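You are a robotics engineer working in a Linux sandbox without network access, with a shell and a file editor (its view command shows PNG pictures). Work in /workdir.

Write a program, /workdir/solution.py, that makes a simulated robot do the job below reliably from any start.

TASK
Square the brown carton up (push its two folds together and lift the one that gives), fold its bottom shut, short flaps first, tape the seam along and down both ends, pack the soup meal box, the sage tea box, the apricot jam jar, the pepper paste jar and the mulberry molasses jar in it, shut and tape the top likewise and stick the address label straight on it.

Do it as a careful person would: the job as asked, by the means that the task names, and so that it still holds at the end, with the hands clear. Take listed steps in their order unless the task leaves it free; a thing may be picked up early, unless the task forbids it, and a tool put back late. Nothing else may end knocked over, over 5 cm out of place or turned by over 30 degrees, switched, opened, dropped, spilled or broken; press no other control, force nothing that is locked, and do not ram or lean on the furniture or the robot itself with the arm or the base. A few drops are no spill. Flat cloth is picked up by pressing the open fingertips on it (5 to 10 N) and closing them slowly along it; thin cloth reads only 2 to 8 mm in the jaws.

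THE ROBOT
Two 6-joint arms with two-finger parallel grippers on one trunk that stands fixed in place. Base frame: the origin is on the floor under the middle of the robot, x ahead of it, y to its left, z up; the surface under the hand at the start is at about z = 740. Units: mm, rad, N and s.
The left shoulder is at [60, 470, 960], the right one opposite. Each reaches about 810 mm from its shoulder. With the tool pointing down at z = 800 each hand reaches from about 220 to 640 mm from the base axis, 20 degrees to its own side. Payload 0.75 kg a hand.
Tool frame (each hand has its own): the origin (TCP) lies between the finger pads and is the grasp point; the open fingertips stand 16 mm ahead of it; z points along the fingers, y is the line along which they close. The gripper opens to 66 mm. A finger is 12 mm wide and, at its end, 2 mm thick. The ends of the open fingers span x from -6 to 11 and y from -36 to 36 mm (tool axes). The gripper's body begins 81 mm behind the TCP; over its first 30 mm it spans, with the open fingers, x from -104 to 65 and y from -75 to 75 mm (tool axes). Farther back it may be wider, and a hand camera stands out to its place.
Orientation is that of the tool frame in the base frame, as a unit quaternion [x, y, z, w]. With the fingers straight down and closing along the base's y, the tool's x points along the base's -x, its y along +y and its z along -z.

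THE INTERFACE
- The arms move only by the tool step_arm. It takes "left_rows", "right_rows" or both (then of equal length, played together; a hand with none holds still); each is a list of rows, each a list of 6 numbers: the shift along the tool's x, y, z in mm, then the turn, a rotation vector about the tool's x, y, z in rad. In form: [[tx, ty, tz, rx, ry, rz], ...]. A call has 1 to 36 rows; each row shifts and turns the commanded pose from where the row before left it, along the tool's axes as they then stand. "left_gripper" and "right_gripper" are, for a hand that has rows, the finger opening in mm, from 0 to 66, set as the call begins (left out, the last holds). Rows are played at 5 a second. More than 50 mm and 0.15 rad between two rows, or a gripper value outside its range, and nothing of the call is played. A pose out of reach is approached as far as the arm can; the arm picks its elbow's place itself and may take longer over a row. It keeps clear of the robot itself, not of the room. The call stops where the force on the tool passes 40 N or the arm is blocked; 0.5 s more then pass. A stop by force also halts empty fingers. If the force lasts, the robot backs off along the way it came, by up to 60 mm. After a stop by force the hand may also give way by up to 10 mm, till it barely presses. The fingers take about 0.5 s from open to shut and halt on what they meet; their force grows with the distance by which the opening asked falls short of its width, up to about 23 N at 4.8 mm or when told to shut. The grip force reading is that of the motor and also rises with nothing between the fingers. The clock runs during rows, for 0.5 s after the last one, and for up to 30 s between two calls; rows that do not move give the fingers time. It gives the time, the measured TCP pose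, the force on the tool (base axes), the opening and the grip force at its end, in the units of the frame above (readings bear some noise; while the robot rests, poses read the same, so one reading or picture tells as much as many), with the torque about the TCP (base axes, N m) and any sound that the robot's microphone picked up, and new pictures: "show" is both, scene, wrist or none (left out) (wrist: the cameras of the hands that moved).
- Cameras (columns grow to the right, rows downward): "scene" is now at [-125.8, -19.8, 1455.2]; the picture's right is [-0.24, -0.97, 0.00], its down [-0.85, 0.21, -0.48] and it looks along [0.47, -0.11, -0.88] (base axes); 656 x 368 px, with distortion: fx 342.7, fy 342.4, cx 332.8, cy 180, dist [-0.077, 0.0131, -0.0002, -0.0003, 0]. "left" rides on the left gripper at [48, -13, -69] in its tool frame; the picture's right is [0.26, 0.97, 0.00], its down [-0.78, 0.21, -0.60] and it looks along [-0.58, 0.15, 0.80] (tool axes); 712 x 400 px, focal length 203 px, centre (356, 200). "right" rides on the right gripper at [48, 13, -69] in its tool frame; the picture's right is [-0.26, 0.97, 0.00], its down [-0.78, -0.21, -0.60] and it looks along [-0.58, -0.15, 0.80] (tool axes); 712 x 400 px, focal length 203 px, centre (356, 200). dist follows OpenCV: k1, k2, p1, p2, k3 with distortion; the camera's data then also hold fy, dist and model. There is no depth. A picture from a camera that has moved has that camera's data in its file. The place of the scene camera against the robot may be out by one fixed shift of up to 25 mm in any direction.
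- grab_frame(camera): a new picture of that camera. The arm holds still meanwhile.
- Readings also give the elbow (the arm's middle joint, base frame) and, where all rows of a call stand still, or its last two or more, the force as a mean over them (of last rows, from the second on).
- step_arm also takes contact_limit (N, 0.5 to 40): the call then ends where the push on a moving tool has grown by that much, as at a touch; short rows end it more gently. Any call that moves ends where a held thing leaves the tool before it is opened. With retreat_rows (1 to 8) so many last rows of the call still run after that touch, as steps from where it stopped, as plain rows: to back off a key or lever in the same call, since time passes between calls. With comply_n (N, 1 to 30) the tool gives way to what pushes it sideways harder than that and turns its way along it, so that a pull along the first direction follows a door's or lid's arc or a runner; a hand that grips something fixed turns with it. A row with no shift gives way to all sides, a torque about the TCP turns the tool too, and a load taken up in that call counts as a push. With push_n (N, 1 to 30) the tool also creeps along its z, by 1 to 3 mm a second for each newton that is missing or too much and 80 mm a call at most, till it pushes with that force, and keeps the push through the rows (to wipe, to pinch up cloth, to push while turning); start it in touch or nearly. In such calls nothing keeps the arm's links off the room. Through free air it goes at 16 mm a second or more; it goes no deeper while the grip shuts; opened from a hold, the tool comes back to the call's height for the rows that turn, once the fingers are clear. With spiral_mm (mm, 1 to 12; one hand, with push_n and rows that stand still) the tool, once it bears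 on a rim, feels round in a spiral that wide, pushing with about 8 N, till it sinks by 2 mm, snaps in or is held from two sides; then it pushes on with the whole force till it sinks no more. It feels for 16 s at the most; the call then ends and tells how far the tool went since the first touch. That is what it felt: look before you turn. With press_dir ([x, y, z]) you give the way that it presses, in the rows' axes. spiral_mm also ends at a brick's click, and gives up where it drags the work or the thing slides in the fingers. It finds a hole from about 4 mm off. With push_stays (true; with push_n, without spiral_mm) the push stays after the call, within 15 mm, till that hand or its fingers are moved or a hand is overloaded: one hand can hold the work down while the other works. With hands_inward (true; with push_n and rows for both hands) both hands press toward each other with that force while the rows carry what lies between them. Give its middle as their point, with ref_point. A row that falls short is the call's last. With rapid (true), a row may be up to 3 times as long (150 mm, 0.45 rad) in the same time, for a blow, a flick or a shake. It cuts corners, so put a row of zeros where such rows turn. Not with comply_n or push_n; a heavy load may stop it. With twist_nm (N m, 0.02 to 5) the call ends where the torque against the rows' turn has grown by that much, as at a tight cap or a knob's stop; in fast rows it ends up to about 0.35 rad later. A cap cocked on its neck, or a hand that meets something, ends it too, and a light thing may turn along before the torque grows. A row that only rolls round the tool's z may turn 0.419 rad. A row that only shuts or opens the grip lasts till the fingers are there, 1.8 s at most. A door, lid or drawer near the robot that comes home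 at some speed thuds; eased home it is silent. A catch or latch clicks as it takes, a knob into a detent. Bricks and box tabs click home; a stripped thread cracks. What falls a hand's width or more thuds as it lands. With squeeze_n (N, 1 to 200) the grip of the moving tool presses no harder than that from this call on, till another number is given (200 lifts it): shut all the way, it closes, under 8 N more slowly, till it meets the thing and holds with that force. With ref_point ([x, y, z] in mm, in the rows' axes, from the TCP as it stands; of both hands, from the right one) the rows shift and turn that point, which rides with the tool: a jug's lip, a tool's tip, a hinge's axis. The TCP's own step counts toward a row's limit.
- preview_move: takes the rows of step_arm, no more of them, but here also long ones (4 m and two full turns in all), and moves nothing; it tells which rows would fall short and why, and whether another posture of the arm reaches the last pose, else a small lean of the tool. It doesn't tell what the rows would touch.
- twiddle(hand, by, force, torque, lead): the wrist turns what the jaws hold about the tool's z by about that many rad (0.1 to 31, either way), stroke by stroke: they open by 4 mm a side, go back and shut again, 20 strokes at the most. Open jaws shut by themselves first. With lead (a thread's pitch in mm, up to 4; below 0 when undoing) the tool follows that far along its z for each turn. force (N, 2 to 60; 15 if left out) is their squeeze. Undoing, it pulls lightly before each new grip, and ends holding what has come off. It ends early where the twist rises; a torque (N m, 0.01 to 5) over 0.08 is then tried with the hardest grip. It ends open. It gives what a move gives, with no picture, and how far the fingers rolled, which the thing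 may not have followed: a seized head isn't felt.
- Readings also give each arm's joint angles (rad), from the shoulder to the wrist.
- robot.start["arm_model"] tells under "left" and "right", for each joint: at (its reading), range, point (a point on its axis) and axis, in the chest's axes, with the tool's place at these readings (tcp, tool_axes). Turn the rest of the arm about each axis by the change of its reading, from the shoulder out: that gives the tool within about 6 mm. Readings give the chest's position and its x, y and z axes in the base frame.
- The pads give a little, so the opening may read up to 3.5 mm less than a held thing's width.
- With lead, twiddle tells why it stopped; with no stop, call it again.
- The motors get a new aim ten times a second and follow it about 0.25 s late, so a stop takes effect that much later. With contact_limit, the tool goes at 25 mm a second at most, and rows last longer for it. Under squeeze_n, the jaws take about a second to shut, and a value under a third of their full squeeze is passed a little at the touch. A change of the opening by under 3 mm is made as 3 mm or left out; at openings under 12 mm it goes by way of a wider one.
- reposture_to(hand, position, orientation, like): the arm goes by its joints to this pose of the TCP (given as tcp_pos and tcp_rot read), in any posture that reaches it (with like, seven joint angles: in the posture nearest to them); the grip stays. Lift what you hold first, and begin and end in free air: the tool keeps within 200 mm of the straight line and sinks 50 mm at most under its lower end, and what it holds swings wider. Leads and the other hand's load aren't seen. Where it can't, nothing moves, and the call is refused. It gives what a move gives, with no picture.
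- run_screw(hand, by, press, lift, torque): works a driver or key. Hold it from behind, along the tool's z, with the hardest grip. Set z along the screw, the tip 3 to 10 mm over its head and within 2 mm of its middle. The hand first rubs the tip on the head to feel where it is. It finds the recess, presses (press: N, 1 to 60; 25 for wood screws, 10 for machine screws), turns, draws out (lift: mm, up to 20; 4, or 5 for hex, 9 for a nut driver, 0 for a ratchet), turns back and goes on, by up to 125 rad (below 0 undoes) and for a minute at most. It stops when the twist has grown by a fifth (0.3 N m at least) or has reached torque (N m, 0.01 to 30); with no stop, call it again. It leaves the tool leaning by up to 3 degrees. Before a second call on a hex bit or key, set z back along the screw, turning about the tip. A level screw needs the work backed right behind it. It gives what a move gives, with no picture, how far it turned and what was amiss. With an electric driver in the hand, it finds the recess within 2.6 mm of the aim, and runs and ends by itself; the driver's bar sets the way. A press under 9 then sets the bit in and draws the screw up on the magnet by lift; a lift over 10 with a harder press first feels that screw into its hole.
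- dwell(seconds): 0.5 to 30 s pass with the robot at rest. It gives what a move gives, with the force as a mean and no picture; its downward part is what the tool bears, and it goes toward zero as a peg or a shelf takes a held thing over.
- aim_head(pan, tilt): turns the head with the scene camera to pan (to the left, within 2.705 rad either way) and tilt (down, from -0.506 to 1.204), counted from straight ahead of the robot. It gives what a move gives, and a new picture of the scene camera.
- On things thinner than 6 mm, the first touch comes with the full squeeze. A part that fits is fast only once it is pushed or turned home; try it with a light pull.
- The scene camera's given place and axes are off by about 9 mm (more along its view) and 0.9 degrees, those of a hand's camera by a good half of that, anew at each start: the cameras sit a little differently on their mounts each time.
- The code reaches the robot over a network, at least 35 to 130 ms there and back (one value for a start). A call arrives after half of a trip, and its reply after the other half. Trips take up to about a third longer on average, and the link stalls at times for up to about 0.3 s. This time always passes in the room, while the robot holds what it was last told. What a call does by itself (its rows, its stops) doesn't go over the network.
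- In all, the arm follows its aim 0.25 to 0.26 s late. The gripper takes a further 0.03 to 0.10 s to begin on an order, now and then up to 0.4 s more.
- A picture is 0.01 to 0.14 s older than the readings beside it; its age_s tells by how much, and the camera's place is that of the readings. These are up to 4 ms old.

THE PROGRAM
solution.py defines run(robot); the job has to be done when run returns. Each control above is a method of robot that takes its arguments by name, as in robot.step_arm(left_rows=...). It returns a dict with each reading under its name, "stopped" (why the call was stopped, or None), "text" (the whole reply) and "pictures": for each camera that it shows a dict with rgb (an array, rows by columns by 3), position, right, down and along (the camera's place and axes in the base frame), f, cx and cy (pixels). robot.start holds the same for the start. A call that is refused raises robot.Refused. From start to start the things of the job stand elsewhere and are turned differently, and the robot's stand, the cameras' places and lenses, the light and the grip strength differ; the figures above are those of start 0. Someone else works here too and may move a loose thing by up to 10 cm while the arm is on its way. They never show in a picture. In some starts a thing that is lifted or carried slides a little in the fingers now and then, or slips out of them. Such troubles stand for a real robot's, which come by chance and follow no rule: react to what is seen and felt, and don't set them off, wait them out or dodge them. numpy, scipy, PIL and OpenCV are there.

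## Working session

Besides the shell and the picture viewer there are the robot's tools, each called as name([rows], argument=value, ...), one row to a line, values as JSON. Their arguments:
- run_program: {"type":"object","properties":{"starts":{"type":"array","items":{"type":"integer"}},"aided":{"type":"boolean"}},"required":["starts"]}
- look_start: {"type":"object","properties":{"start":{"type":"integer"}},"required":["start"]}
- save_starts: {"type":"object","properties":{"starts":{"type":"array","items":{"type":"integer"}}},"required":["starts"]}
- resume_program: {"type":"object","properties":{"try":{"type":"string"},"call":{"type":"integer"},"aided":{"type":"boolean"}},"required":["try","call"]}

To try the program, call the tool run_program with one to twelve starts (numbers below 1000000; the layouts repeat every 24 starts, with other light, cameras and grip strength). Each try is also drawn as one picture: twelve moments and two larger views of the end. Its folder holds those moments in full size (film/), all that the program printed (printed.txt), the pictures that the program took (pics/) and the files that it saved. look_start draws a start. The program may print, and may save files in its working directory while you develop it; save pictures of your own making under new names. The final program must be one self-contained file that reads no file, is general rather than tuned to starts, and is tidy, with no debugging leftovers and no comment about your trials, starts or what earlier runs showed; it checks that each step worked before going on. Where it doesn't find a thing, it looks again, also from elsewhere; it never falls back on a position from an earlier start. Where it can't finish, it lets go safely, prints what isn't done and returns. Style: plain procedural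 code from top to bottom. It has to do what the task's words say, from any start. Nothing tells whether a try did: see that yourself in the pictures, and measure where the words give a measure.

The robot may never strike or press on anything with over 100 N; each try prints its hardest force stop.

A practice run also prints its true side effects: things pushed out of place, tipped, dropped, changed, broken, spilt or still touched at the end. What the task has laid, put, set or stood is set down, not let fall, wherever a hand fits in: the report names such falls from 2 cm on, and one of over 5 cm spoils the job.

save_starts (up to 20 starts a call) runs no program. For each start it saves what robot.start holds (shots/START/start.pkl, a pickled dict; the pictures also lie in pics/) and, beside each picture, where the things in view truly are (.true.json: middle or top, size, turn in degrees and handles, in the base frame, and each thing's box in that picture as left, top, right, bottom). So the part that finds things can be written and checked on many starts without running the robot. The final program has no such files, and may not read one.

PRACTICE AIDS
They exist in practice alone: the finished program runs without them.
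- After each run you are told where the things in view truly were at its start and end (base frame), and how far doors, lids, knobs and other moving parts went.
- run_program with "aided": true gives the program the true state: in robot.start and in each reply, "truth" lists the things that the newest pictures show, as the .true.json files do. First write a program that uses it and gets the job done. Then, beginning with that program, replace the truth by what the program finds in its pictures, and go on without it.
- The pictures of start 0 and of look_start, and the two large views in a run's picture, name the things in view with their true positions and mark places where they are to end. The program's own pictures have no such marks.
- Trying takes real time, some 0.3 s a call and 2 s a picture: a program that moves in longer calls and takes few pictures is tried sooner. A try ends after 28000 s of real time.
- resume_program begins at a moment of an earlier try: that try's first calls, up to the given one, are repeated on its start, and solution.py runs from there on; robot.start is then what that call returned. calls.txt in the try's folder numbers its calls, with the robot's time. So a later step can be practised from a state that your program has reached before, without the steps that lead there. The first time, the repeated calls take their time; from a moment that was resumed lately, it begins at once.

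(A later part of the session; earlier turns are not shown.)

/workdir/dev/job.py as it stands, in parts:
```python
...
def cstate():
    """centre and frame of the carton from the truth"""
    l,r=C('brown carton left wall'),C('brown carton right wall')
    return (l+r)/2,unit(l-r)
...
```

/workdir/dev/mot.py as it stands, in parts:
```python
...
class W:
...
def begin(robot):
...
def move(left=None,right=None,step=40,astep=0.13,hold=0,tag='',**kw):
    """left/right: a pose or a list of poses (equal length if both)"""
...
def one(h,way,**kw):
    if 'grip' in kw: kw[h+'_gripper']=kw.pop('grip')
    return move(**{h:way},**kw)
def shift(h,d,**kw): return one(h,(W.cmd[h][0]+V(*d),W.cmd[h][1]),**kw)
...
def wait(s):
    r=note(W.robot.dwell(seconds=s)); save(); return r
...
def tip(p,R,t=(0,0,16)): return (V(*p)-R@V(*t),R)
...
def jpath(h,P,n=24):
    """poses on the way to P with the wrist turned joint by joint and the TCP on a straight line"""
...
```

resume_program(try="034_start0", call=87, aided=true)

```text
start 0: the program ran to its end; ended at 265 s after 8 calls; force stops 0; side effects: pc carton front bottom is still touched; pc carton back bottom is still touched; picture: runs/035_start0/film.png
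truly, at the start (base frame, mm): brown carton middle [395.0, -225.0, 742.0], turned -90.0 degrees; soup meal box middle [424.0, 32.0, 754.0], turned -46.0 degrees; brown carton inside top [350.0, -225.0, 818.0], turned -90.0 degrees; sage tea box middle [385.0, 181.0, 753.0], turned 118.0 degrees; apricot jam jar middle [268.0, 204.0, 770.0], turned 156.0 degrees; pepper paste jar middle [531.0, 94.0, 770.0], turned 77.0 degrees; mulberry molasses jar middle [290.0, 120.0, 770.0], turned -90.0 degrees; address label middle [520.0, -15.0, 815.0], turned -90.0 degrees; brown carton left bottom flap middle [310.0, -190.0, 748.0], turned to 0.0 degrees (shut 90.0, open 0.0); brown carton left wall middle [395.0, -190.0, 748.0], turned to 2.0 degrees (shut 90.0, open 0.0); brown carton front bottom flap middle [306.0, -225.0, 742.0], turned to 0.0 degrees (shut 90.0, open 0.0); brown carton left top flap middle [480.0, -190.0, 748.0], turned to 0.0 degrees (shut 90.0, open 0.0); brown carton front top flap middle [484.0, -225.0, 742.0], turned to 0.0 degrees (shut 90.0, open 0.0); label feeder middle [546.0, -15.0, 777.0], turned -90.0 degrees; brown carton back bottom flap middle [306.0, -375.0, 751.0], turned to 0.0 degrees (shut 90.0, open 0.0); brown carton back wall middle [395.0, -375.0, 751.0], turned to 178.0 degrees (shut 90.0, open 0.0)
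truly, at the end (base frame, mm): brown carton middle [268.0, -203.0, 866.0], turned -93.0 degrees; soup meal box middle [447.0, 15.0, 754.0], turned -43.0 degrees; brown carton inside top [345.0, -206.0, 911.0], turned -93.0 degrees; sage tea box middle [385.0, 181.0, 753.0], turned 118.0 degrees; apricot jam jar middle [268.0, 204.0, 770.0], turned 156.0 degrees; pepper paste jar middle [531.0, 94.0, 770.0], turned 77.0 degrees; mulberry molasses jar middle [291.0, 307.0, 770.0], turned -91.0 degrees; address label middle [520.0, -15.0, 815.0], turned -90.0 degrees; brown carton front bottom flap middle [275.0, -203.0, 954.0], turned to 10.8 degrees (shut 90.0, open 0.0); brown carton back bottom flap middle [414.0, -209.0, 955.0], turned to 10.9 degrees (shut 90.0, open 0.0); brown carton right bottom flap middle [341.0, -281.0, 923.0], turned to 75.2 degrees (shut 90.0, open 0.0); brown carton left bottom flap middle [348.0, -131.0, 923.0], turned to 75.1 degrees (shut 90.0, open 0.0); brown carton back wall middle [421.0, -210.0, 866.0], turned to 90.1 degrees (shut 90.0, open 0.0); brown carton right wall middle [340.0, -318.0, 866.0], turned to 89.9 degrees (shut 90.0, open 0.0); brown carton left wall middle [350.0, -94.0, 866.0], turned to 89.9 degrees (shut 90.0, open 0.0); brown carton front top flap middle [271.0, -203.0, 778.0], turned to 4.0 degrees (shut 90.0, open 0.0)
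truly, parts that move: brown carton left bottom flap turns from 90 (shut) to 0 (open) degrees: 0 at the start, 0 to 137.6 on the way, 75.1 at the end; brown carton left wall turns from 90 (shut) to 0 (open) degrees: 2 at the start, 2 to 89.9 on the way, 89.9 at the end; brown carton front bottom flap turns from 90 (shut) to 0 (open) degrees: 0 at the start, -1.1 to 10.8 on the way, 10.8 at the end; brown carton left top flap turns from 90 (shut) to 0 (open) degrees: 0 at the start, -1.3 to 0 on the way, -1.2 at the end; brown carton front top flap turns from 90 (shut) to 0 (open) degrees: 0 at the start, 0 to 4 on the way, 4 at the end; brown carton back bottom flap turns from 90 (shut) to 0 (open) degrees: 0 at the start, -2.8 to 10.9 on the way, 10.9 at the end; brown carton back wall turns from 90 (shut) to 0 (open) degrees: 178 at the start, 90.1 to 178 on the way, 90.1 at the end; brown carton right bottom flap turns from 90 (shut) to 0 (open) degrees: 44.5 at the start, 44.5 to 135.4 on the way, 75.2 at the end
resumed from /workdir/runs/034_start0/st/0025.pkl
#26  l [ 359  -42 1049] e[  2  -3 -10] [0 0 0] F[  9 -12   4] w0 r [ 362 -319 1051] e[ -2   2 -12] [0 1 1] F[ 0  0 -3] w0 
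#27  l [ 249 -180 1052] e[  1   0 -11] [1 0 1] F[  3 -14   2] w0 r [ 472 -218 1073] e[ 1 -3 -2] [ 0  0 -1] F[-8 -2 -3] w0 
#28  l [ 249 -177  990] e[1 3 7] [0 0 1] F[ 2 -3  2] w0 r [ 474 -218  999] e[ 3 -2  4] [0 0 0] F[1 0 2] w0 C[283, -194, 866] y-90 t90 backB=-2 backwall=92 frontB=-1 frontT=1 leftB=73 leftwall=87 rightB=74 rightwall=87
#29  l [ 279 -183  984] e[-20  -3   4] [ 0  0 -1] F[-6 12  1] w0 r [ 427 -222  987] e[ 7 -6 -6] [ 0  0 -1] F[11  2  1] w0 C[274, -197, 866] y-92 t90 backB=8 backwall=90 frontB=7 frontT=1 leftB=73 leftwall=89 rightB=74 rightwall=89
#30  l [ 278 -190  983] e[-36 -10   9] [-1  0 -3] F[-12  16   2] w0 r [ 421 -228  986] e[ 16 -12   0] [ 0 -1 -3] F[16  0  4] w0 C[270, -202, 866] y-92 t90 backB=9 backwall=90 frontB=9 frontT=2 leftB=73 leftwall=89 rightB=74 rightwall=89
#31  l [ 276 -193  981] e[-47 -13  14] [-1  1 -4] F[-16  17   5] w0 r [ 419 -228  987] e[ 23 -12   7] [ 1 -2 -4] F[20  0  9] w0 C[268, -202, 866] y-93 t90 backB=10 backT=-1 backwall=90 frontB=9 frontT=3 leftB=73 leftwall=89 rightB=74 rightwall=89
#33 snap scene C[268, -203, 866] y-93 t90 backB=10 backT=-1 backwall=90 frontB=10 frontT=4 leftB=75 leftwall=89 rightB=75 rightwall=89
```

```bash
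cd /workdir; cat > solution.py <<'E'
import sys; sys.path.insert(0,'/workdir/dev')
from job import *
def run(robot):
    begin(robot)
    c=V(363,-196,913)
    E={'left':V(4,5,6),'right':V(0,4,2)}
    def at(h,x,r,z,g=0,e=30,w=66):
        """inner fingertip at x across, r from the end, z over the rim"""
        s=SIDE[h]; R=ori(-90*s,90-e,-s*g)
        d=R[:,1]*s
        return tip(c-E[h]+V(x,s*(110-r),z)-d*w/2,R)
    print(ori(-90,60,0)[:,1],ori(-90,60,-90)[:,1],ori(90,60,90)[:,1])
    def two(lst,**kw): return move(left=[at('left',*a) for a in lst],right=[at('right',*a) for a in lst],**kw)
    move(left=(W.cmd['left'][0]+V(0,40,40),W.cmd['left'][1]),right=(W.cmd['right'][0]+V(0,-40,40),W.cmd['right'][1]))
    move(left=jpath('left',at('left',-35,-40,80)),right=jpath('right',at('right',-35,-40,80)),left_gripper=66,right_gripper=66)
    two([(-35,-20,55)],show='both')
    two([(-35,30,50),(-35,48,25),(-35,50,0)],step=8,show='both')
    two([(-35,50,-2,30),(-35,50,-2,55)],show='scene')
    two([(-35,50,-2,75)],astep=0.07,show='scene')
    two([(-30,50,-2,90)],astep=0.07,show='both')
    two([(-25,20,4,90,38),(-20,-16,4,90,45)],step=8,show='scene')
    two([(-18,-16,-20,90,45),(-18,-16,-48,90,45)],step=8,show='both')
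    wait(10)
    two([(-18,-16,10,90,45),(-18,-80,60,90,45)],step=15,show='scene')
E
python3 dry.py 031 13
```

```text
dry run ok
```

resume_program(try="031_start0", call=75, aided=true)

```text
start 0: the program ran to its end; ended at 198 s after 12 calls; force stops 1, the hardest at 41 N; side effects: pc carton front bottom is still touched; picture: runs/036_start0/film.png
truly, at the start (base frame, mm): brown carton middle [395.0, -225.0, 742.0], turned -90.0 degrees; soup meal box middle [424.0, 32.0, 754.0], turned -46.0 degrees; brown carton inside top [350.0, -225.0, 818.0], turned -90.0 degrees; sage tea box middle [385.0, 181.0, 753.0], turned 118.0 degrees; apricot jam jar middle [268.0, 204.0, 770.0], turned 156.0 degrees; pepper paste jar middle [531.0, 94.0, 770.0], turned 77.0 degrees; mulberry molasses jar middle [290.0, 120.0, 770.0], turned -90.0 degrees; address label middle [520.0, -15.0, 815.0], turned -90.0 degrees; brown carton left bottom flap middle [310.0, -190.0, 748.0], turned to 0.0 degrees (shut 90.0, open 0.0); brown carton left wall middle [395.0, -190.0, 748.0], turned to 2.0 degrees (shut 90.0, open 0.0); brown carton front bottom flap middle [306.0, -225.0, 742.0], turned to 0.0 degrees (shut 90.0, open 0.0); brown carton left top flap middle [480.0, -190.0, 748.0], turned to 0.0 degrees (shut 90.0, open 0.0); brown carton front top flap middle [484.0, -225.0, 742.0], turned to 0.0 degrees (shut 90.0, open 0.0); label feeder middle [546.0, -15.0, 777.0], turned -90.0 degrees; brown carton back bottom flap middle [306.0, -375.0, 751.0], turned to 0.0 degrees (shut 90.0, open 0.0); brown carton back wall middle [395.0, -375.0, 751.0], turned to 178.0 degrees (shut 90.0, open 0.0)
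truly, at the end (base frame, mm): brown carton middle [314.0, -283.0, 891.0], turned -99.0 degrees; soup meal box middle [447.0, 15.0, 754.0], turned -43.0 degrees; sage tea box middle [385.0, 181.0, 753.0], turned 118.0 degrees; apricot jam jar middle [268.0, 204.0, 770.0], turned 156.0 degrees; pepper paste jar middle [531.0, 94.0, 770.0], turned 77.0 degrees; mulberry molasses jar middle [291.0, 307.0, 770.0], turned -91.0 degrees; address label middle [520.0, -15.0, 815.0], turned -90.0 degrees; brown carton right bottom flap middle [385.0, -365.0, 925.0], turned to 87.6 degrees (shut 90.0, open 0.0); brown carton front bottom flap middle [339.0, -286.0, 976.0], turned to 14.9 degrees (shut 90.0, open 0.0); brown carton right wall middle [372.0, -402.0, 877.0], turned to 92.3 degrees (shut 90.0, open 0.0); brown carton back bottom flap middle [482.0, -302.0, 951.0], turned to -2.8 degrees (shut 90.0, open 0.0); brown carton left bottom flap middle [412.0, -218.0, 935.0], turned to 70.9 degrees (shut 90.0, open 0.0); brown carton back wall middle [464.0, -299.0, 864.0], turned to 87.7 degrees (shut 90.0, open 0.0); brown carton left wall middle [406.0, -180.0, 877.0], turned to 92.3 degrees (shut 90.0, open 0.0); brown carton right top flap middle [357.0, -399.0, 794.0], turned to 0.8 degrees (shut 90.0, open 0.0); brown carton front top flap middle [295.0, -280.0, 804.0], turned to -4.1 degrees (shut 90.0, open 0.0)
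truly, parts that move: brown carton left bottom flap turns from 90 (shut) to 0 (open) degrees: 0 at the start, 0 to 94.6 on the way, 70.9 at the end; brown carton left wall turns from 90 (shut) to 0 (open) degrees: 2 at the start, 2 to 92.5 on the way, 92.3 at the end; brown carton front bottom flap turns from 90 (shut) to 0 (open) degrees: 0 at the start, 0 to 39.4 on the way, 14.9 at the end; brown carton left top flap turns from 90 (shut) to 0 (open) degrees: 0 at the start, -1.4 to 0 on the way, -1.3 at the end; brown carton front top flap turns from 90 (shut) to 0 (open) degrees: 0 at the start, -4.1 to 12.2 on the way, -4.1 at the end; brown carton back bottom flap turns from 90 (shut) to 0 (open) degrees: 0 at the start, -2.8 to 0 on the way, -2.8 at the end; brown carton back wall turns from 90 (shut) to 0 (open) degrees: 178 at the start, 87.5 to 178 on the way, 87.7 at the end; brown carton right bottom flap turns from 90 (shut) to 0 (open) degrees: 44.5 at the start, 44.5 to 106.2 on the way, 87.6 at the end
resumed from /workdir/runs/031_start0/st/0013.pkl
[1. 0. 0.] [ 0.   0.5 -0.9] [-0.   0.5  0.9]
#14  l [ 367  -20 1028] e[ 0 -1  2] [0 0 0] F[ 7 -7  1] w60 r [ 355 -373 1013] e[ -8  10 -10] [1 1 1] F[ 0  0 -3] w60 
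#15  l [ 307  -39 1009] e[3 1 1] [0 0 0] F[ 5 -7  0] w66 r [ 308 -362  999] e[-3  7 -5] [0 1 1] F[5 0 0] w66 
#16  l [296 -36 998] e[5 1 3] [0 0 0] F[ 6 -6 -1] w66 r [ 291 -355  993] e[-4  9 -6] [0 1 1] F[ 5 -1  0] w66 
#17  l [292 -53 978] e[1 4 8] [ 0 -1  0] F[-3  6  1] w66 r [ 290 -336  972] e[-5  7 -2] [0 0 1] F[ 1 -1  2] w66 C[286, -193, 866] y-90 t90 backB=-2 leftB=40 leftT=-1 leftwall=87 rightB=44 rightwall=87
#18  l [ 296 -126  932] e[ 5  2 17] [-1 -1  0] F[-4  5  5] w66 r [ 292 -264  923] e[-4 10  4] [1 0 1] F[ 2 -1  5] w66 C[289, -196, 866] y-89 t90 backB=-2 backwall=92 leftB=89 leftT=-1 leftwall=87 rightB=101 rightwall=87
#19  l [ 309 -139  952] e[ 4  2 16] [-1 -2  0] F[-4  6  2] w66 r [ 306 -250  948] e[-3 10  7] [ 2 -3  2] F[ 1  0 12] w65 C[278, -195, 865] y-92 t90 backB=-2 backwall=92 frontB=16 frontT=11 leftB=91 leftwall=87 rightB=95 rightwall=87
#20  l [ 320 -140  955] e[ 5  3 15] [-1 -2  0] F[-3  9  4] w66 r [ 314 -248  950] e[-6 10  5] [ 1 -2  2] F[-3 -2 12] w64 C[280, -195, 865] y-94 t89 backB=-2 backwall=91 frontB=30 frontT=12 leftB=91 leftwall=88 rightB=95 rightwall=88
#21  l [ 338 -138  953] e[ 9  5 12] [-1 -2  1] F[-3  8  0] w66 r [ 323 -247  948] e[-10  11   3] [ 1 -1  2] F[-6 -4 10] w65 C[287, -195, 866] y-94 t90 backB=-2 backwall=91 frontB=39 frontT=7 leftB=94 leftwall=88 rightB=96 rightwall=88
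#22  l [337 -90 945] e[-2 -3 -1] [ 0 -1  0] F[ 5 -9 -2] w66 r [ 335 -297  950] e[-8 17  0] [2 0 1] F[-3  3  5] w66 C[320, -226, 867] y-99 t90 backB=-2 backwall=87 frontB=29 leftB=80 leftT=-1 leftwall=92 rightB=95 rightwall=92
#23  l [339 -89 923] e[-2 -2 30] [-1 -1 -1] F[ 1 -1 -2] w66 r [ 352 -300  944] e[ 7 14 46] [ 4 -4  1] F[-2  0  6] w65 stops so far: 1, the hardest at 41 N stopped in row 8 (right hand): the force on the tool passed its limit at 41 N (the readings are from after the stop); the commanded pose is now the measured one C[340, -227, 866] y-100 t91 backB=-2 backwall=87 frontB=27 leftB=79 leftT=-1 leftwall=92 rightB=106 rightwall=92
#25  l [ 340  -26 1002] e[-1 -3  0] [0 0 0] F[ 6 -8  1] w66 r [ 341 -375  999] e[-4  3 -7] [0 1 0] F[ 0  0 -4] w66 stops so far: 1, the hardest at 41 N C[314, -283, 891] y-99 t100 backB=-2 backwall=87 frontB=14 frontT=-4 leftB=70 leftwall=92 rightB=87 rightwall=92
```

```bash
cd /workdir; ./m 036 3 0.9 018s 018l 018r 021s 021l 021r
```

```text
(no output)
```

View /workdir/tmp/m.png

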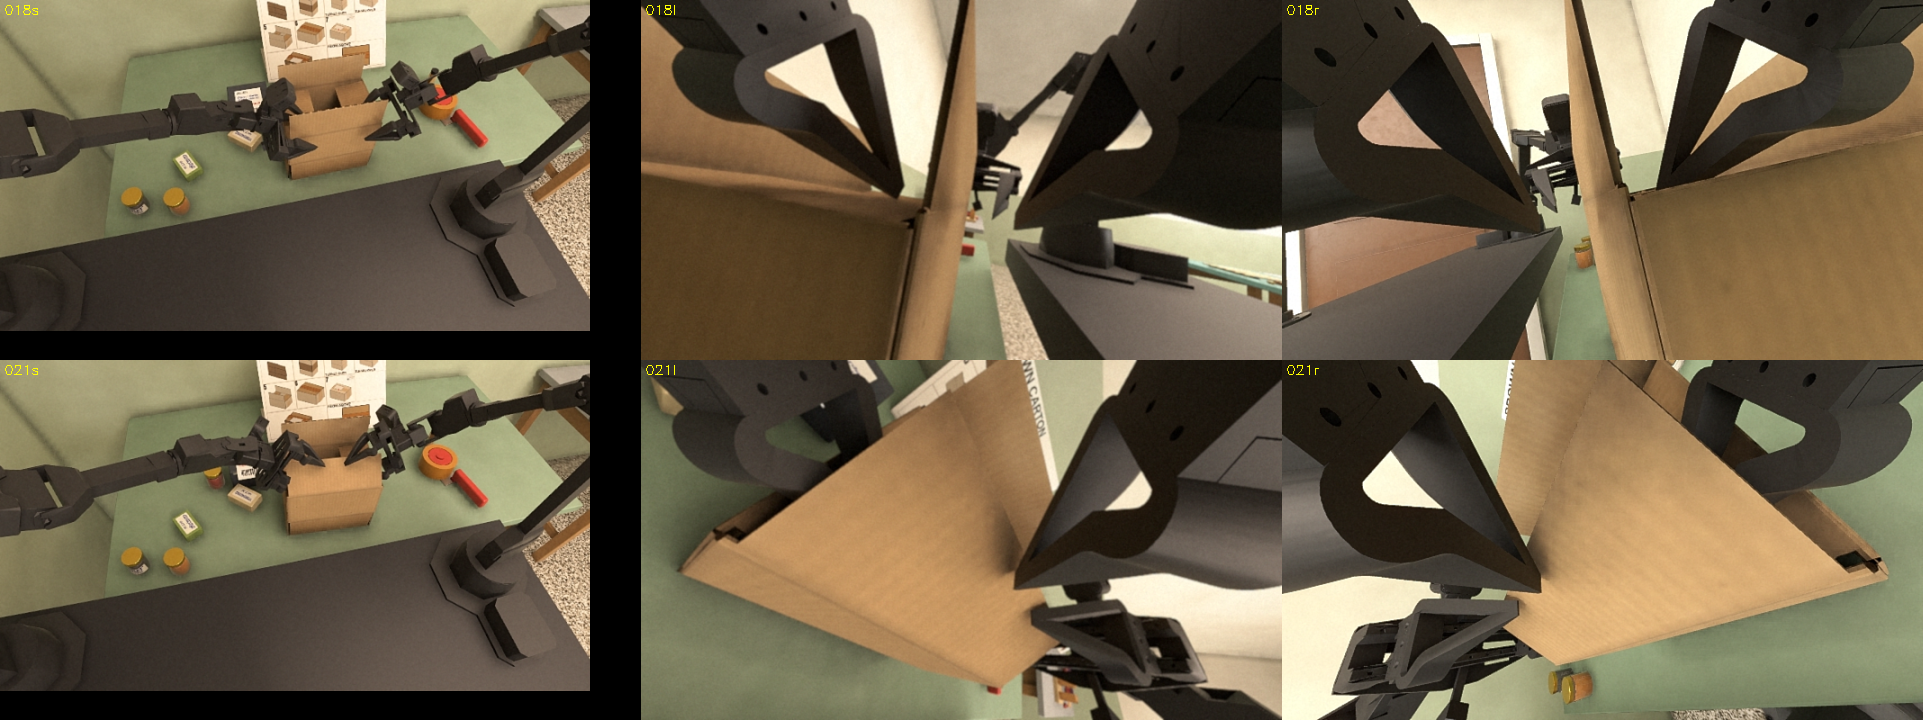

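```bash
cd /workdir; cat > solution.py <<'E'
import sys; sys.path.insert(0,'/workdir/dev')
from job import *
def run(robot):
    begin(robot)
    c=V(363,-196,913)
    E={'left':V(4,5,6),'right':V(0,4,2)}
    def at(h,x,r,z,g=0,e=30,w=66):
        s=SIDE[h]; R=ori(-90*s,90-e,-s*g)
        d=R[:,1]*s
        return tip(c-E[h]+V(x,s*(110-r),z)-d*w/2,R)
    def two(lst,**kw): return move(left=[at('left',*a) for a in lst],right=[at('right',*a) for a in lst],**kw)
    for w,x in ((52,-28),(40,-26),(28,-24)):
        two([(x,48,0,90,25,w)],step=3,left_gripper=w,right_gripper=w,show='scene')
    one('left',at('left',-24,48,3,90,25,40),grip=40)
    one('left',[at('left',-24,-30,35,90,25,40),at('left',-24,-60,90,90,25,40)],step=15,show='scene')
    c=cstate()[0]; c[2]=913
    def sw(x,z,y=50): return tip(c-E['left']+V(x,y,z),ori(-90,42,0))
    one('left',jpath('left',sw(70,120)),grip=66,show='scene')
    one('left',[sw(70,60)],step=15,show='both')
    one('left',[sw(35,60)],step=8,show='scene')
    one('left',[sw(10,52),sw(-2,35)],step=8,show='scene')
    one('left',[sw(-2,20)],step=8,show='both')
E
python3 dry.py 036 21; sed -n 82,85p runs/036_start0/calls.txt
```

```text
  File "/workdir/solution.py", line 18, in run
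TypeError: unsupported operand type(s) for -: 'NoneType' and 'float'

82 179.2 s step_arm
83 180.8 s step_arm
84 183.2 s step_arm
85 185.3 s step_arm
```

resume_program(try="036_start0", call=83, aided=true)

```text
start 0: the program crashed; ended at 191 s after 5 calls; force stops 0; side effects: pc carton front bottom is still touched; pc carton right bottom is still touched; picture: runs/037_start0/film.png
truly, at the start (base frame, mm): brown carton middle [395.0, -225.0, 742.0], turned -90.0 degrees; soup meal box middle [424.0, 32.0, 754.0], turned -46.0 degrees; brown carton inside top [350.0, -225.0, 818.0], turned -90.0 degrees; sage tea box middle [385.0, 181.0, 753.0], turned 118.0 degrees; apricot jam jar middle [268.0, 204.0, 770.0], turned 156.0 degrees; pepper paste jar middle [531.0, 94.0, 770.0], turned 77.0 degrees; mulberry molasses jar middle [290.0, 120.0, 770.0], turned -90.0 degrees; address label middle [520.0, -15.0, 815.0], turned -90.0 degrees; brown carton left bottom flap middle [310.0, -190.0, 748.0], turned to 0.0 degrees (shut 90.0, open 0.0); brown carton left wall middle [395.0, -190.0, 748.0], turned to 2.0 degrees (shut 90.0, open 0.0); brown carton front bottom flap middle [306.0, -225.0, 742.0], turned to 0.0 degrees (shut 90.0, open 0.0); brown carton left top flap middle [480.0, -190.0, 748.0], turned to 0.0 degrees (shut 90.0, open 0.0); brown carton front top flap middle [484.0, -225.0, 742.0], turned to 0.0 degrees (shut 90.0, open 0.0); label feeder middle [546.0, -15.0, 777.0], turned -90.0 degrees; brown carton back bottom flap middle [306.0, -375.0, 751.0], turned to 0.0 degrees (shut 90.0, open 0.0); brown carton back wall middle [395.0, -375.0, 751.0], turned to 178.0 degrees (shut 90.0, open 0.0)
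truly, at the end (base frame, mm): brown carton middle [296.0, -203.0, 866.0], turned -94.0 degrees; soup meal box middle [447.0, 15.0, 754.0], turned -43.0 degrees; sage tea box middle [385.0, 181.0, 753.0], turned 118.0 degrees; apricot jam jar middle [268.0, 204.0, 770.0], turned 156.0 degrees; pepper paste jar middle [531.0, 94.0, 770.0], turned 77.0 degrees; mulberry molasses jar middle [291.0, 307.0, 770.0], turned -91.0 degrees; address label middle [520.0, -15.0, 815.0], turned -90.0 degrees; brown carton right bottom flap middle [368.0, -284.0, 910.0], turned to 95.4 degrees (shut 90.0, open 0.0); brown carton front bottom flap middle [326.0, -205.0, 941.0], turned to 52.0 degrees (shut 90.0, open 0.0); brown carton right wall middle [365.0, -322.0, 866.0], turned to 88.3 degrees (shut 90.0, open 0.0); brown carton back bottom flap middle [451.0, -218.0, 955.0], turned to -2.8 degrees (shut 90.0, open 0.0); brown carton left bottom flap middle [376.0, -137.0, 914.0], turned to 88.4 degrees (shut 90.0, open 0.0); brown carton back wall middle [449.0, -218.0, 866.0], turned to 91.7 degrees (shut 90.0, open 0.0); brown carton left wall middle [380.0, -99.0, 866.0], turned to 88.3 degrees (shut 90.0, open 0.0); brown carton right top flap middle [364.0, -322.0, 781.0], turned to 0.8 degrees (shut 90.0, open 0.0); brown carton front top flap middle [294.0, -203.0, 778.0], turned to -1.7 degrees (shut 90.0, open 0.0)
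truly, parts that move: brown carton left bottom flap turns from 90 (shut) to 0 (open) degrees: 0 at the start, 0 to 94.6 on the way, 88.4 at the end; brown carton left wall turns from 90 (shut) to 0 (open) degrees: 2 at the start, 2 to 88.7 on the way, 88.3 at the end; brown carton front bottom flap turns from 90 (shut) to 0 (open) degrees: 0 at the start, 0 to 52 on the way, 52 at the end; brown carton left top flap turns from 90 (shut) to 0 (open) degrees: 0 at the start, -1.4 to 0 on the way, -1.3 at the end; brown carton front top flap turns from 90 (shut) to 0 (open) degrees: 0 at the start, -1.7 to 12.2 on the way, -1.7 at the end; brown carton back bottom flap turns from 90 (shut) to 0 (open) degrees: 0 at the start, -2.8 to 0 on the way, -2.8 at the end; brown carton back wall turns from 90 (shut) to 0 (open) degrees: 178 at the start, 91.3 to 178 on the way, 91.7 at the end; brown carton right bottom flap turns from 90 (shut) to 0 (open) degrees: 44.5 at the start, 44.5 to 101.6 on the way, 95.4 at the end
resumed from /workdir/runs/036_start0/st/0021.pkl
#22  l [ 341 -136  950] e[10  0 12] [ 1 -1  1] F[ 1 -1  1] w53 r [ 327 -251  946] e[-8 15  5] [ 0 -1  2] F[ 0 -2  5] w52 stopped in row 4 (left hand): the held thing left the tool; the commanded pose is now the measured one C[289, -197, 866] y-93 t90 backB=-2 backwall=91 frontB=44 leftB=92 leftT=-1 leftwall=88 rightB=92 rightwall=88
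#23  l [ 338 -134  946] e[ 5 -1 14] [-1 -2  0] F[ 3 -5  2] w41 r [ 325 -254  942] e[-12  14   7] [ 1 -1  4] F[-8  6  9] w42 C[285, -198, 867] y-92 t90 backB=-2 backwall=91 frontB=51 leftB=91 leftT=-1 leftwall=88 rightB=96 rightwall=88
#24  l [ 338 -134  945] e[ 3 -3 18] [-1 -2  0] F[ 6 -7  3] w38 r [ 326 -254  942] e[-13  16  11] [ 1 -1  4] F[-9  5 14] w40 C[285, -199, 866] y-92 t90 backB=-2 backwall=92 frontB=52 leftB=91 leftT=-1 leftwall=88 rightB=97 rightwall=88
#25  l [ 341 -133  945] e[ 6  0 10] [-1 -1  1] F[ 4 -4  3] w41 
#26  l [ 333  -27 1018] e[-2 -2 -4] [0 0 0] F[ 4 -7 -1] w40 C[296, -203, 866] y-94 t90 backB=-2 backwall=91 frontB=52 frontT=-1 leftB=88 leftwall=88 rightB=95 rightwall=88
Traceback (most recent call last):
  File "solution.py", line 18, in run
    one('left',jpath('left',sw(70,120)),grip=66,show='scene')
               ~~~~~^^^^^^^^^^^^^^^^^^^
  File "/workdir/dev/mot.py", line 155, in jpath
    p,R=fk(h,q0+(q1-q0)*t); out.append((p,R))
                 ~~^~~
TypeError: unsupported operand type(s) for -: 'NoneType' and 'float'
```

```bash
cd /workdir; cat > solution.py <<'E'
import sys; sys.path.insert(0,'/workdir/dev')
from job import *
def run(robot):
    begin(robot)
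    c=cstate()[0]; c[2]=913; print(c)
    E=V(4,5,10)
    def sw(x,z,y=55): return tip(c-E+V(x,y,z),ori(-68,58,0))
    one('left',(W.cmd['left'][0]+V(0,30,30),W.cmd['left'][1]),grip=66)
    one('left',jpath('left',sw(72,110,110)),grip=66,show='scene')
    one('left',[sw(72,64,100),sw(72,62)],step=15,show='both')
    one('left',[sw(35,60)],step=8,show='scene')
    one('left',[sw(10,55),sw(-4,42)],step=8,show='scene')
    one('left',[sw(-4,25)],step=8,show='both')
E
python3 dry.py 037 26; tail -1 runs/037_start0/calls.txt
```

```text
dry run ok
88 190.7 s step_arm
```

resume_program(try="037_start0", call=88, aided=true)

```text
start 0: the program ran to its end; ended at 204 s after 6 calls; force stops 0; side effects: pc carton back bottom is still touched; pc carton front bottom is still touched; pc carton right bottom is still touched; picture: runs/038_start0/film.png
truly, at the start (base frame, mm): brown carton middle [395.0, -225.0, 742.0], turned -90.0 degrees; soup meal box middle [424.0, 32.0, 754.0], turned -46.0 degrees; brown carton inside top [350.0, -225.0, 818.0], turned -90.0 degrees; sage tea box middle [385.0, 181.0, 753.0], turned 118.0 degrees; apricot jam jar middle [268.0, 204.0, 770.0], turned 156.0 degrees; pepper paste jar middle [531.0, 94.0, 770.0], turned 77.0 degrees; mulberry molasses jar middle [290.0, 120.0, 770.0], turned -90.0 degrees; address label middle [520.0, -15.0, 815.0], turned -90.0 degrees; brown carton left bottom flap middle [310.0, -190.0, 748.0], turned to 0.0 degrees (shut 90.0, open 0.0); brown carton left wall middle [395.0, -190.0, 748.0], turned to 2.0 degrees (shut 90.0, open 0.0); brown carton front bottom flap middle [306.0, -225.0, 742.0], turned to 0.0 degrees (shut 90.0, open 0.0); brown carton left top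 flap middle [480.0, -190.0, 748.0], turned to 0.0 degrees (shut 90.0, open 0.0); brown carton front top flap middle [484.0, -225.0, 742.0], turned to 0.0 degrees (shut 90.0, open 0.0); label feeder middle [546.0, -15.0, 777.0], turned -90.0 degrees; brown carton back bottom flap middle [306.0, -375.0, 751.0], turned to 0.0 degrees (shut 90.0, open 0.0); brown carton back wall middle [395.0, -375.0, 751.0], turned to 178.0 degrees (shut 90.0, open 0.0)
truly, at the end (base frame, mm): brown carton middle [287.0, -203.0, 866.0], turned -92.0 degrees; soup meal box middle [447.0, 15.0, 754.0], turned -43.0 degrees; brown carton inside top [364.0, -206.0, 911.0], turned -92.0 degrees; sage tea box middle [385.0, 181.0, 753.0], turned 118.0 degrees; apricot jam jar middle [268.0, 204.0, 770.0], turned 156.0 degrees; pepper paste jar middle [531.0, 94.0, 770.0], turned 77.0 degrees; mulberry molasses jar middle [291.0, 307.0, 770.0], turned -91.0 degrees; address label middle [520.0, -15.0, 815.0], turned -90.0 degrees; brown carton right bottom flap middle [362.0, -282.0, 907.0], turned to 98.8 degrees (shut 90.0, open 0.0); brown carton front bottom flap middle [318.0, -204.0, 939.0], turned to 53.6 degrees (shut 90.0, open 0.0); brown carton left bottom flap middle [365.0, -135.0, 914.0], turned to 88.6 degrees (shut 90.0, open 0.0); brown carton back bottom flap middle [434.0, -213.0, 955.0], turned to 10.3 degrees (shut 90.0, open 0.0); brown carton right wall middle [360.0, -320.0, 866.0], turned to 88.0 degrees (shut 90.0, open 0.0); brown carton left wall middle [368.0, -96.0, 866.0], turned to 88.0 degrees (shut 90.0, open 0.0); brown carton back wall middle [441.0, -213.0, 866.0], turned to 92.0 degrees (shut 90.0, open 0.0); brown carton right top flap middle [360.0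, -319.0, 781.0], turned to 0.8 degrees (shut 90.0, open 0.0)
truly, parts that move: brown carton left bottom flap turns from 90 (shut) to 0 (open) degrees: 0 at the start, 0 to 94.6 on the way, 88.6 at the end; brown carton left wall turns from 90 (shut) to 0 (open) degrees: 2 at the start, 2 to 88.5 on the way, 88 at the end; brown carton front bottom flap turns from 90 (shut) to 0 (open) degrees: 0 at the start, 0 to 53.6 on the way, 53.6 at the end; brown carton left top flap turns from 90 (shut) to 0 (open) degrees: 0 at the start, -1.4 to 0 on the way, -1.3 at the end; brown carton front top flap turns from 90 (shut) to 0 (open) degrees: 0 at the start, -1.7 to 7 on the way, -1.7 at the end; brown carton back bottom flap turns from 90 (shut) to 0 (open) degrees: 0 at the start, -2.8 to 10.4 on the way, 10.3 at the end; brown carton back wall turns from 90 (shut) to 0 (open) degrees: 178 at the start, 91.5 to 178 on the way, 92 at the end; brown carton right bottom flap turns from 90 (shut) to 0 (open) degrees: 96.3 at the start, 92.8 to 98.8 on the way, 98.8 at the end
resumed from /workdir/runs/037_start0/st/0026.pkl
[ 372.5 -210.5  913. ]
#27  l [ 336    1 1048] e[ 0 -4 -4] [0 0 0] F[ 6 -5 -1] w66 
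#28  l [ 436  -89 1022] e[1 4 1] [0 1 0] F[-6  7 -1] w66 C[296, -203, 866] y-94 t90 backB=-2 backwall=91 frontB=52 frontT=-1 leftB=88 leftwall=88 rightB=95 rightwall=88
#29  l [ 441 -140  973] e[5 8 0] [0 0 1] F[-7 11  0] w66 C[296, -203, 866] y-94 t90 backB=-1 backwall=91 frontB=52 leftB=88 leftwall=88 rightB=95 rightwall=88
#30  l [ 431 -133  968] e[32 15 -4] [0 0 3] F[ 13 -11   1] w66 C[295, -204, 866] y-94 t90 backB=7 backwall=91 frontB=52 leftB=88 leftwall=88 rightB=96 rightwall=88
#31  l [ 418 -124  969] e[58 24 16] [-2 -1  5] F[18 -9  6] w66 C[288, -203, 866] y-92 t90 backB=10 backwall=91 frontB=53 leftB=88 leftwall=88 rightB=97 rightwall=88
#32  l [ 418 -124  969] e[58 24 33] [-3 -2  5] F[10  2 12] w66 C[287, -203, 866] y-92 t90 backB=10 backwall=92 frontB=53 leftB=88 leftwall=88 rightB=98 rightwall=88
```

```bash
cd /workdir; ./m 038 2 1.1 029s 029l 032s 032l
```

```text
(no output)
```

View /workdir/tmp/m.png

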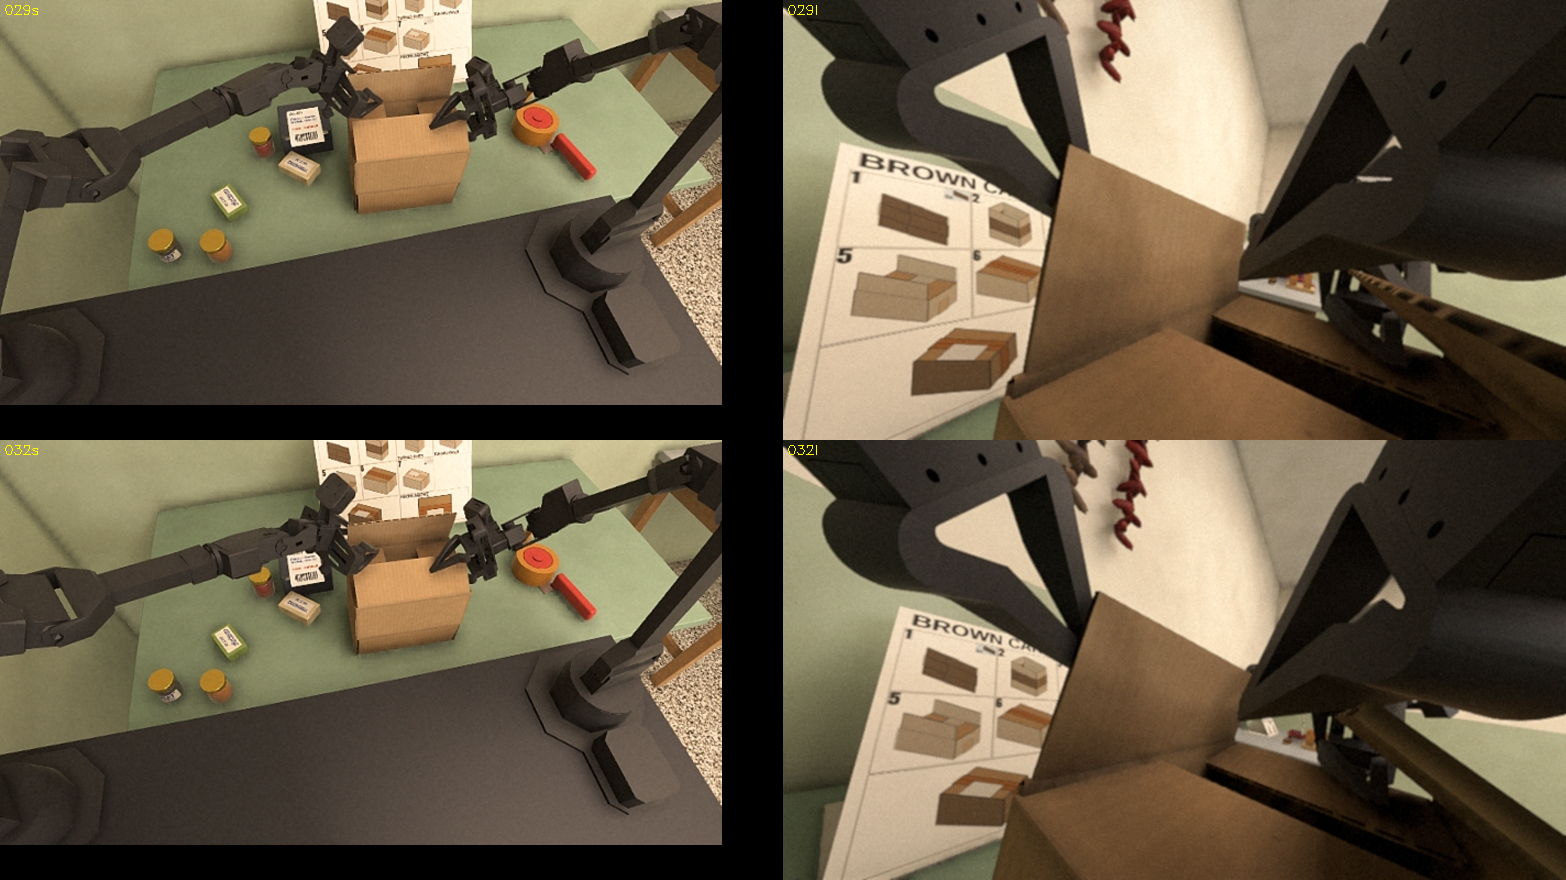

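```bash
cd /workdir; cat > solution.py <<'E'
import sys; sys.path.insert(0,'/workdir/dev')
from job import *
def run(robot):
    begin(robot)
    c=V(363,-196,913)
    E={'left':V(4,0,8),'right':V(-4,10,2)}
    def at(h,x,r,z,g=0,e=30,w=66):
        s=SIDE[h]; R=ori(-90*s,90-e,-s*g)
        d=R[:,1]*s
        return tip(c-E[h]+V(x,s*(110-r),z)-d*w/2,R)
    def two(lst,**kw): return move(left=[at('left',*a) for a in lst],right=[at('right',*a) for a in lst],**kw)
    move(left=(W.cmd['left'][0]+V(0,40,40),W.cmd['left'][1]),right=(W.cmd['right'][0]+V(0,-40,40),W.cmd['right'][1]))
    move(left=jpath('left',at('left',-30,-40,80)),right=jpath('right',at('right',-30,-40,80)),left_gripper=66,right_gripper=66)
    two([(-30,-20,55),(-30,25,50),(-30,40,25),(-30,42,0)],step=10,show='scene')
    two([(-30,42,0,30),(-28,42,0,55),(-24,42,1,75,28),(-18,42,2,90,25)],astep=0.09,show='scene')
    two([(-18,42,2,90,25,42)],step=3,left_gripper=42,right_gripper=42,show='scene')
    two([(-18,42,2,90,25,42)],step=3,show='scene')
    one('right',at('right',-18,42,6,90,25,42),grip=54)
    one('right',[at('right',-18,-30,40,90,25,42),at('right',-18,-60,90,90,25,42)],step=15,show='scene')
    c=cstate()[0]; c[2]=913
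    def sw(x,z,y=-15): return tip(c+V(x,y,z),ori(90,30,0))
    one('right',jpath('right',sw(72,120,-40)),grip=66)
    one('right',[sw(72,60)],step=15,show='scene')
    one('right',[sw(30,60)],step=8,show='scene')
    one('right',[sw(5,55),sw(-4,42)],step=8,show='scene')
    one('right',[sw(-2,30)],step=8,show='both')
    shift('left',[0,80,36],step=12,show='scene')
    one('right',[sw(0,-6)],step=6,show='both')
E
python3 dry.py 031 13
```

```text
dry run ok
```

resume_program(try="031_start0", call=75, aided=true)

```text
start 0: the program ran to its end; ended at 203 s after 16 calls; force stops 0; side effects: pc carton right bottom is still touched; pc carton front bottom is still touched; picture: runs/039_start0/film.png
truly, at the start (base frame, mm): brown carton middle [395.0, -225.0, 742.0], turned -90.0 degrees; soup meal box middle [424.0, 32.0, 754.0], turned -46.0 degrees; brown carton inside top [350.0, -225.0, 818.0], turned -90.0 degrees; sage tea box middle [385.0, 181.0, 753.0], turned 118.0 degrees; apricot jam jar middle [268.0, 204.0, 770.0], turned 156.0 degrees; pepper paste jar middle [531.0, 94.0, 770.0], turned 77.0 degrees; mulberry molasses jar middle [290.0, 120.0, 770.0], turned -90.0 degrees; address label middle [520.0, -15.0, 815.0], turned -90.0 degrees; brown carton left bottom flap middle [310.0, -190.0, 748.0], turned to 0.0 degrees (shut 90.0, open 0.0); brown carton left wall middle [395.0, -190.0, 748.0], turned to 2.0 degrees (shut 90.0, open 0.0); brown carton front bottom flap middle [306.0, -225.0, 742.0], turned to 0.0 degrees (shut 90.0, open 0.0); brown carton left top flap middle [480.0, -190.0, 748.0], turned to 0.0 degrees (shut 90.0, open 0.0); brown carton front top flap middle [484.0, -225.0, 742.0], turned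 to 0.0 degrees (shut 90.0, open 0.0); label feeder middle [546.0, -15.0, 777.0], turned -90.0 degrees; brown carton back bottom flap middle [306.0, -375.0, 751.0], turned to 0.0 degrees (shut 90.0, open 0.0); brown carton back wall middle [395.0, -375.0, 751.0], turned to 178.0 degrees (shut 90.0, open 0.0)
truly, at the end (base frame, mm): brown carton middle [254.0, -106.0, 882.0], turned -108.0 degrees; soup meal box middle [447.0, 15.0, 754.0], turned -43.0 degrees; brown carton inside top [329.0, -133.0, 922.0], turned -108.0 degrees; sage tea box middle [385.0, 181.0, 753.0], turned 118.0 degrees; apricot jam jar middle [268.0, 204.0, 770.0], turned 156.0 degrees; pepper paste jar middle [531.0, 94.0, 770.0], turned 77.0 degrees; mulberry molasses jar middle [291.0, 307.0, 770.0], turned -91.0 degrees; address label middle [520.0, -15.0, 815.0], turned -90.0 degrees; brown carton left bottom flap middle [351.0, -64.0, 930.0], turned to 88.0 degrees (shut 90.0, open 0.0); brown carton right bottom flap middle [306.0, -205.0, 909.0], turned to 105.7 degrees (shut 90.0, open 0.0); brown carton front bottom flap middle [287.0, -122.0, 951.0], turned to 57.4 degrees (shut 90.0, open 0.0); brown carton back bottom flap middle [402.0, -161.0, 961.0], turned to 2.2 degrees (shut 90.0, open 0.0); brown carton left wall middle [361.0, -24.0, 884.0], turned to 89.1 degrees (shut 90.0, open 0.0); brown carton right wall middle [293.0, -237.0, 870.0], turned to 89.1 degrees (shut 90.0, open 0.0); brown carton back wall middle [400.0, -155.0, 872.0], turned to 90.9 degrees (shut 90.0, open 0.0); brown carton right top flap middle [289.0, -230.0, 786.0], turned to 0.7 degrees (shut 90.0, open 0.0)
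truly, parts that move: brown carton left bottom flap turns from 90 (shut) to 0 (open) degrees: 0 at the start, 0 to 91.1 on the way, 88 at the end; brown carton left wall turns from 90 (shut) to 0 (open) degrees: 2 at the start, 2 to 89.1 on the way, 89.1 at the end; brown carton front bottom flap turns from 90 (shut) to 0 (open) degrees: 0 at the start, -0.1 to 61 on the way, 57.4 at the end; brown carton left top flap turns from 90 (shut) to 0 (open) degrees: 0 at the start, -1.4 to 0 on the way, -1.3 at the end; brown carton front top flap turns from 90 (shut) to 0 (open) degrees: 0 at the start, 0 to 3.9 on the way, 3.9 at the end; brown carton back bottom flap turns from 90 (shut) to 0 (open) degrees: 0 at the start, -2.8 to 14.8 on the way, 2.2 at the end; brown carton back wall turns from 90 (shut) to 0 (open) degrees: 178 at the start, 90.9 to 178 on the way, 90.9 at the end; brown carton right bottom flap turns from 90 (shut) to 0 (open) degrees: 44.5 at the start, 44.5 to 106.2 on the way, 105.7 at the end
[301 -32 996] e[5 1 2] [ 0 -1  1] F[ 6 -6 -1] w66 r [ 300 -360  994] e[-4  9 -5] [1 1 1] F[4 0 0] w66 
#17  l [ 301 -113  931] e[ 5  1 18] [-1 -1  0] F[-2  6  6] w66 r [ 302 -278  923] e[-2 10  4] [1 0 1] F[2 0 6] w66 C[288, -194, 866] y-90 t90 backB=-2 frontT=1 leftB=91 leftT=-1 leftwall=87 rightB=106 rightwall=87
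#18  l [ 342 -126  958] e[ 1  2 14] [-1 -1  0] F[-5  8  3] w66 r [ 343 -263  954] e[-6 11  5] [ 1 -1  1] F[-4 -3 10] w66 C[285, -194, 866] y-90 t90 backB=-2 backwall=92 frontB=40 leftB=91 leftwall=87 rightB=91 rightwall=87
#19  l [ 340 -125  951] e[-1 -3 19] [-1 -1  0] F[-2  2  0] w42 r [ 347 -265  948] e[-2 15  9] [2 0 0] F[ 1 -1  2] w41 stopped in row 4 (right hand): the held thing left the tool; the commanded pose is now the measured one C[278, -199, 866] y-91 t90 backB=-2 backwall=91 frontB=58 leftB=88 leftwall=88 rightB=86 rightwall=88
#20  l [ 340 -126  948] e[-1 -3 15] [-1 -1  0] F[-1 -1  5] w41 r [ 347 -272  945] e[-2  8  6] [1 0 1] F[0 6 6] w41 C[277, -201, 866] y-91 t90 backB=-2 backwall=90 frontB=61 leftB=88 leftwall=89 rightB=89 rightwall=89
#21  r [ 347 -273  948] e[-2  7  5] [1 0 1] F[1 5 6] w52 
#22  r [ 348 -382 1022] e[-1  0 -5] [0 1 1] F[ 0  0 -4] w54 C[279, -202, 866] y-91 t90 backB=-2 backwall=92 frontB=53 leftB=88 leftT=-1 leftwall=87 rightB=85 rightwall=87
#23  r [ 425 -258 1044] e[-3 -3 -2] [0 1 0] F[-6 -2 -1] w66 
#24  r [ 430 -233  989] e[ 2 -3  2] [0 0 0] F[0 0 2] w66 C[279, -202, 866] y-91 t90 backB=-2 backwall=92 frontB=53 leftB=88 leftT=-1 leftwall=87 rightB=85 rightwall=87
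#25  r [ 392 -237  981] e[ 6 -7 -6] [-1  0 -1] F[ 9  0 -1] w66 C[274, -201, 867] y-94 t90 backB=1 backwall=92 frontB=53 leftB=88 leftT=-1 leftwall=87 rightB=85 rightwall=87
#26  r [ 369 -240  976] e[ 17 -10   8] [ 0 -2 -2] F[11 -2  8] w66 C[264, -199, 866] y-97 t90 backB=14 backwall=91 frontB=54 leftB=89 leftT=-1 leftwall=88 rightB=86 rightwall=88
#27  r [ 371 -238  968] e[17 -8 12] [ 0 -3 -2] F[ 9 -2 10] w66 C[263, -199, 866] y-97 t90 backB=14 backwall=91 frontB=54 leftB=89 leftT=-1 leftwall=88 rightB=86 rightwall=88
#28  l [336 -48 966] e[-6 -5 -3] [ 0  0 -1] F[ 4 -8 -2] w43 C[253, -108, 885] y-105 t97 backB=2 backwall=92 frontB=50 leftB=88 leftT=-1 leftwall=87 rightB=85 rightwall=87
#29  r [ 361 -228  931] e[ 5  2 10] [ 1 -1 -1] F[1 0 5] w66 stopped in row 7 (left hand): the held thing left the tool; the commanded pose is now the measured one C[254, -106, 882] y-108 t93 backB=2 backwall=90 frontB=57 leftB=88 leftwall=89 rightB=105 rightwall=89
```

```bash
cd /workdir; cat > solution.py <<'E'
import sys; sys.path.insert(0,'/workdir/dev')
from job import *
def run(robot):
    begin(robot)
    c=cstate()[0]; c[2]=917; print(c)
    def bk(a,r=58,out=0,dz=0,y=-15):
        t=np.radians(a); return tip(c+V(75-r*np.sin(t)+(5+out)*np.cos(t),y,r*np.cos(t)+(5+out)*np.sin(t)+dz),ori(90,30,0))
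    one('right',jpath('right',bk(0,58,25,70)),grip=0)
    one('right',[bk(0,58,25),bk(0),bk(20),bk(40)],step=10,show='scene')
    one('right',[bk(60),bk(75),bk(90),bk(100)],step=8,show='scene')
    p,R=W.cmd['left']
    one('left',(p+V(0,0,14),R),grip=66,hold=2)
    shift('left',[0,85,40],step=15,show='scene')
    c=cstate()[0]; c[2]=917; print(c)
    def hold(x,z,y=70): return tip(c+V(x,y,z),ori(-90,60,0))
    one('left',jpath('left',hold(-35,95,120)))
    one('left',[hold(-35,80),hold(-25,50),hold(-12,25),hold(-3,-12)],step=10,show='both')
    shift('right',[0,-60,100],show='scene')
E
python3 dry.py 039 22
```

```text
dry run ok
```

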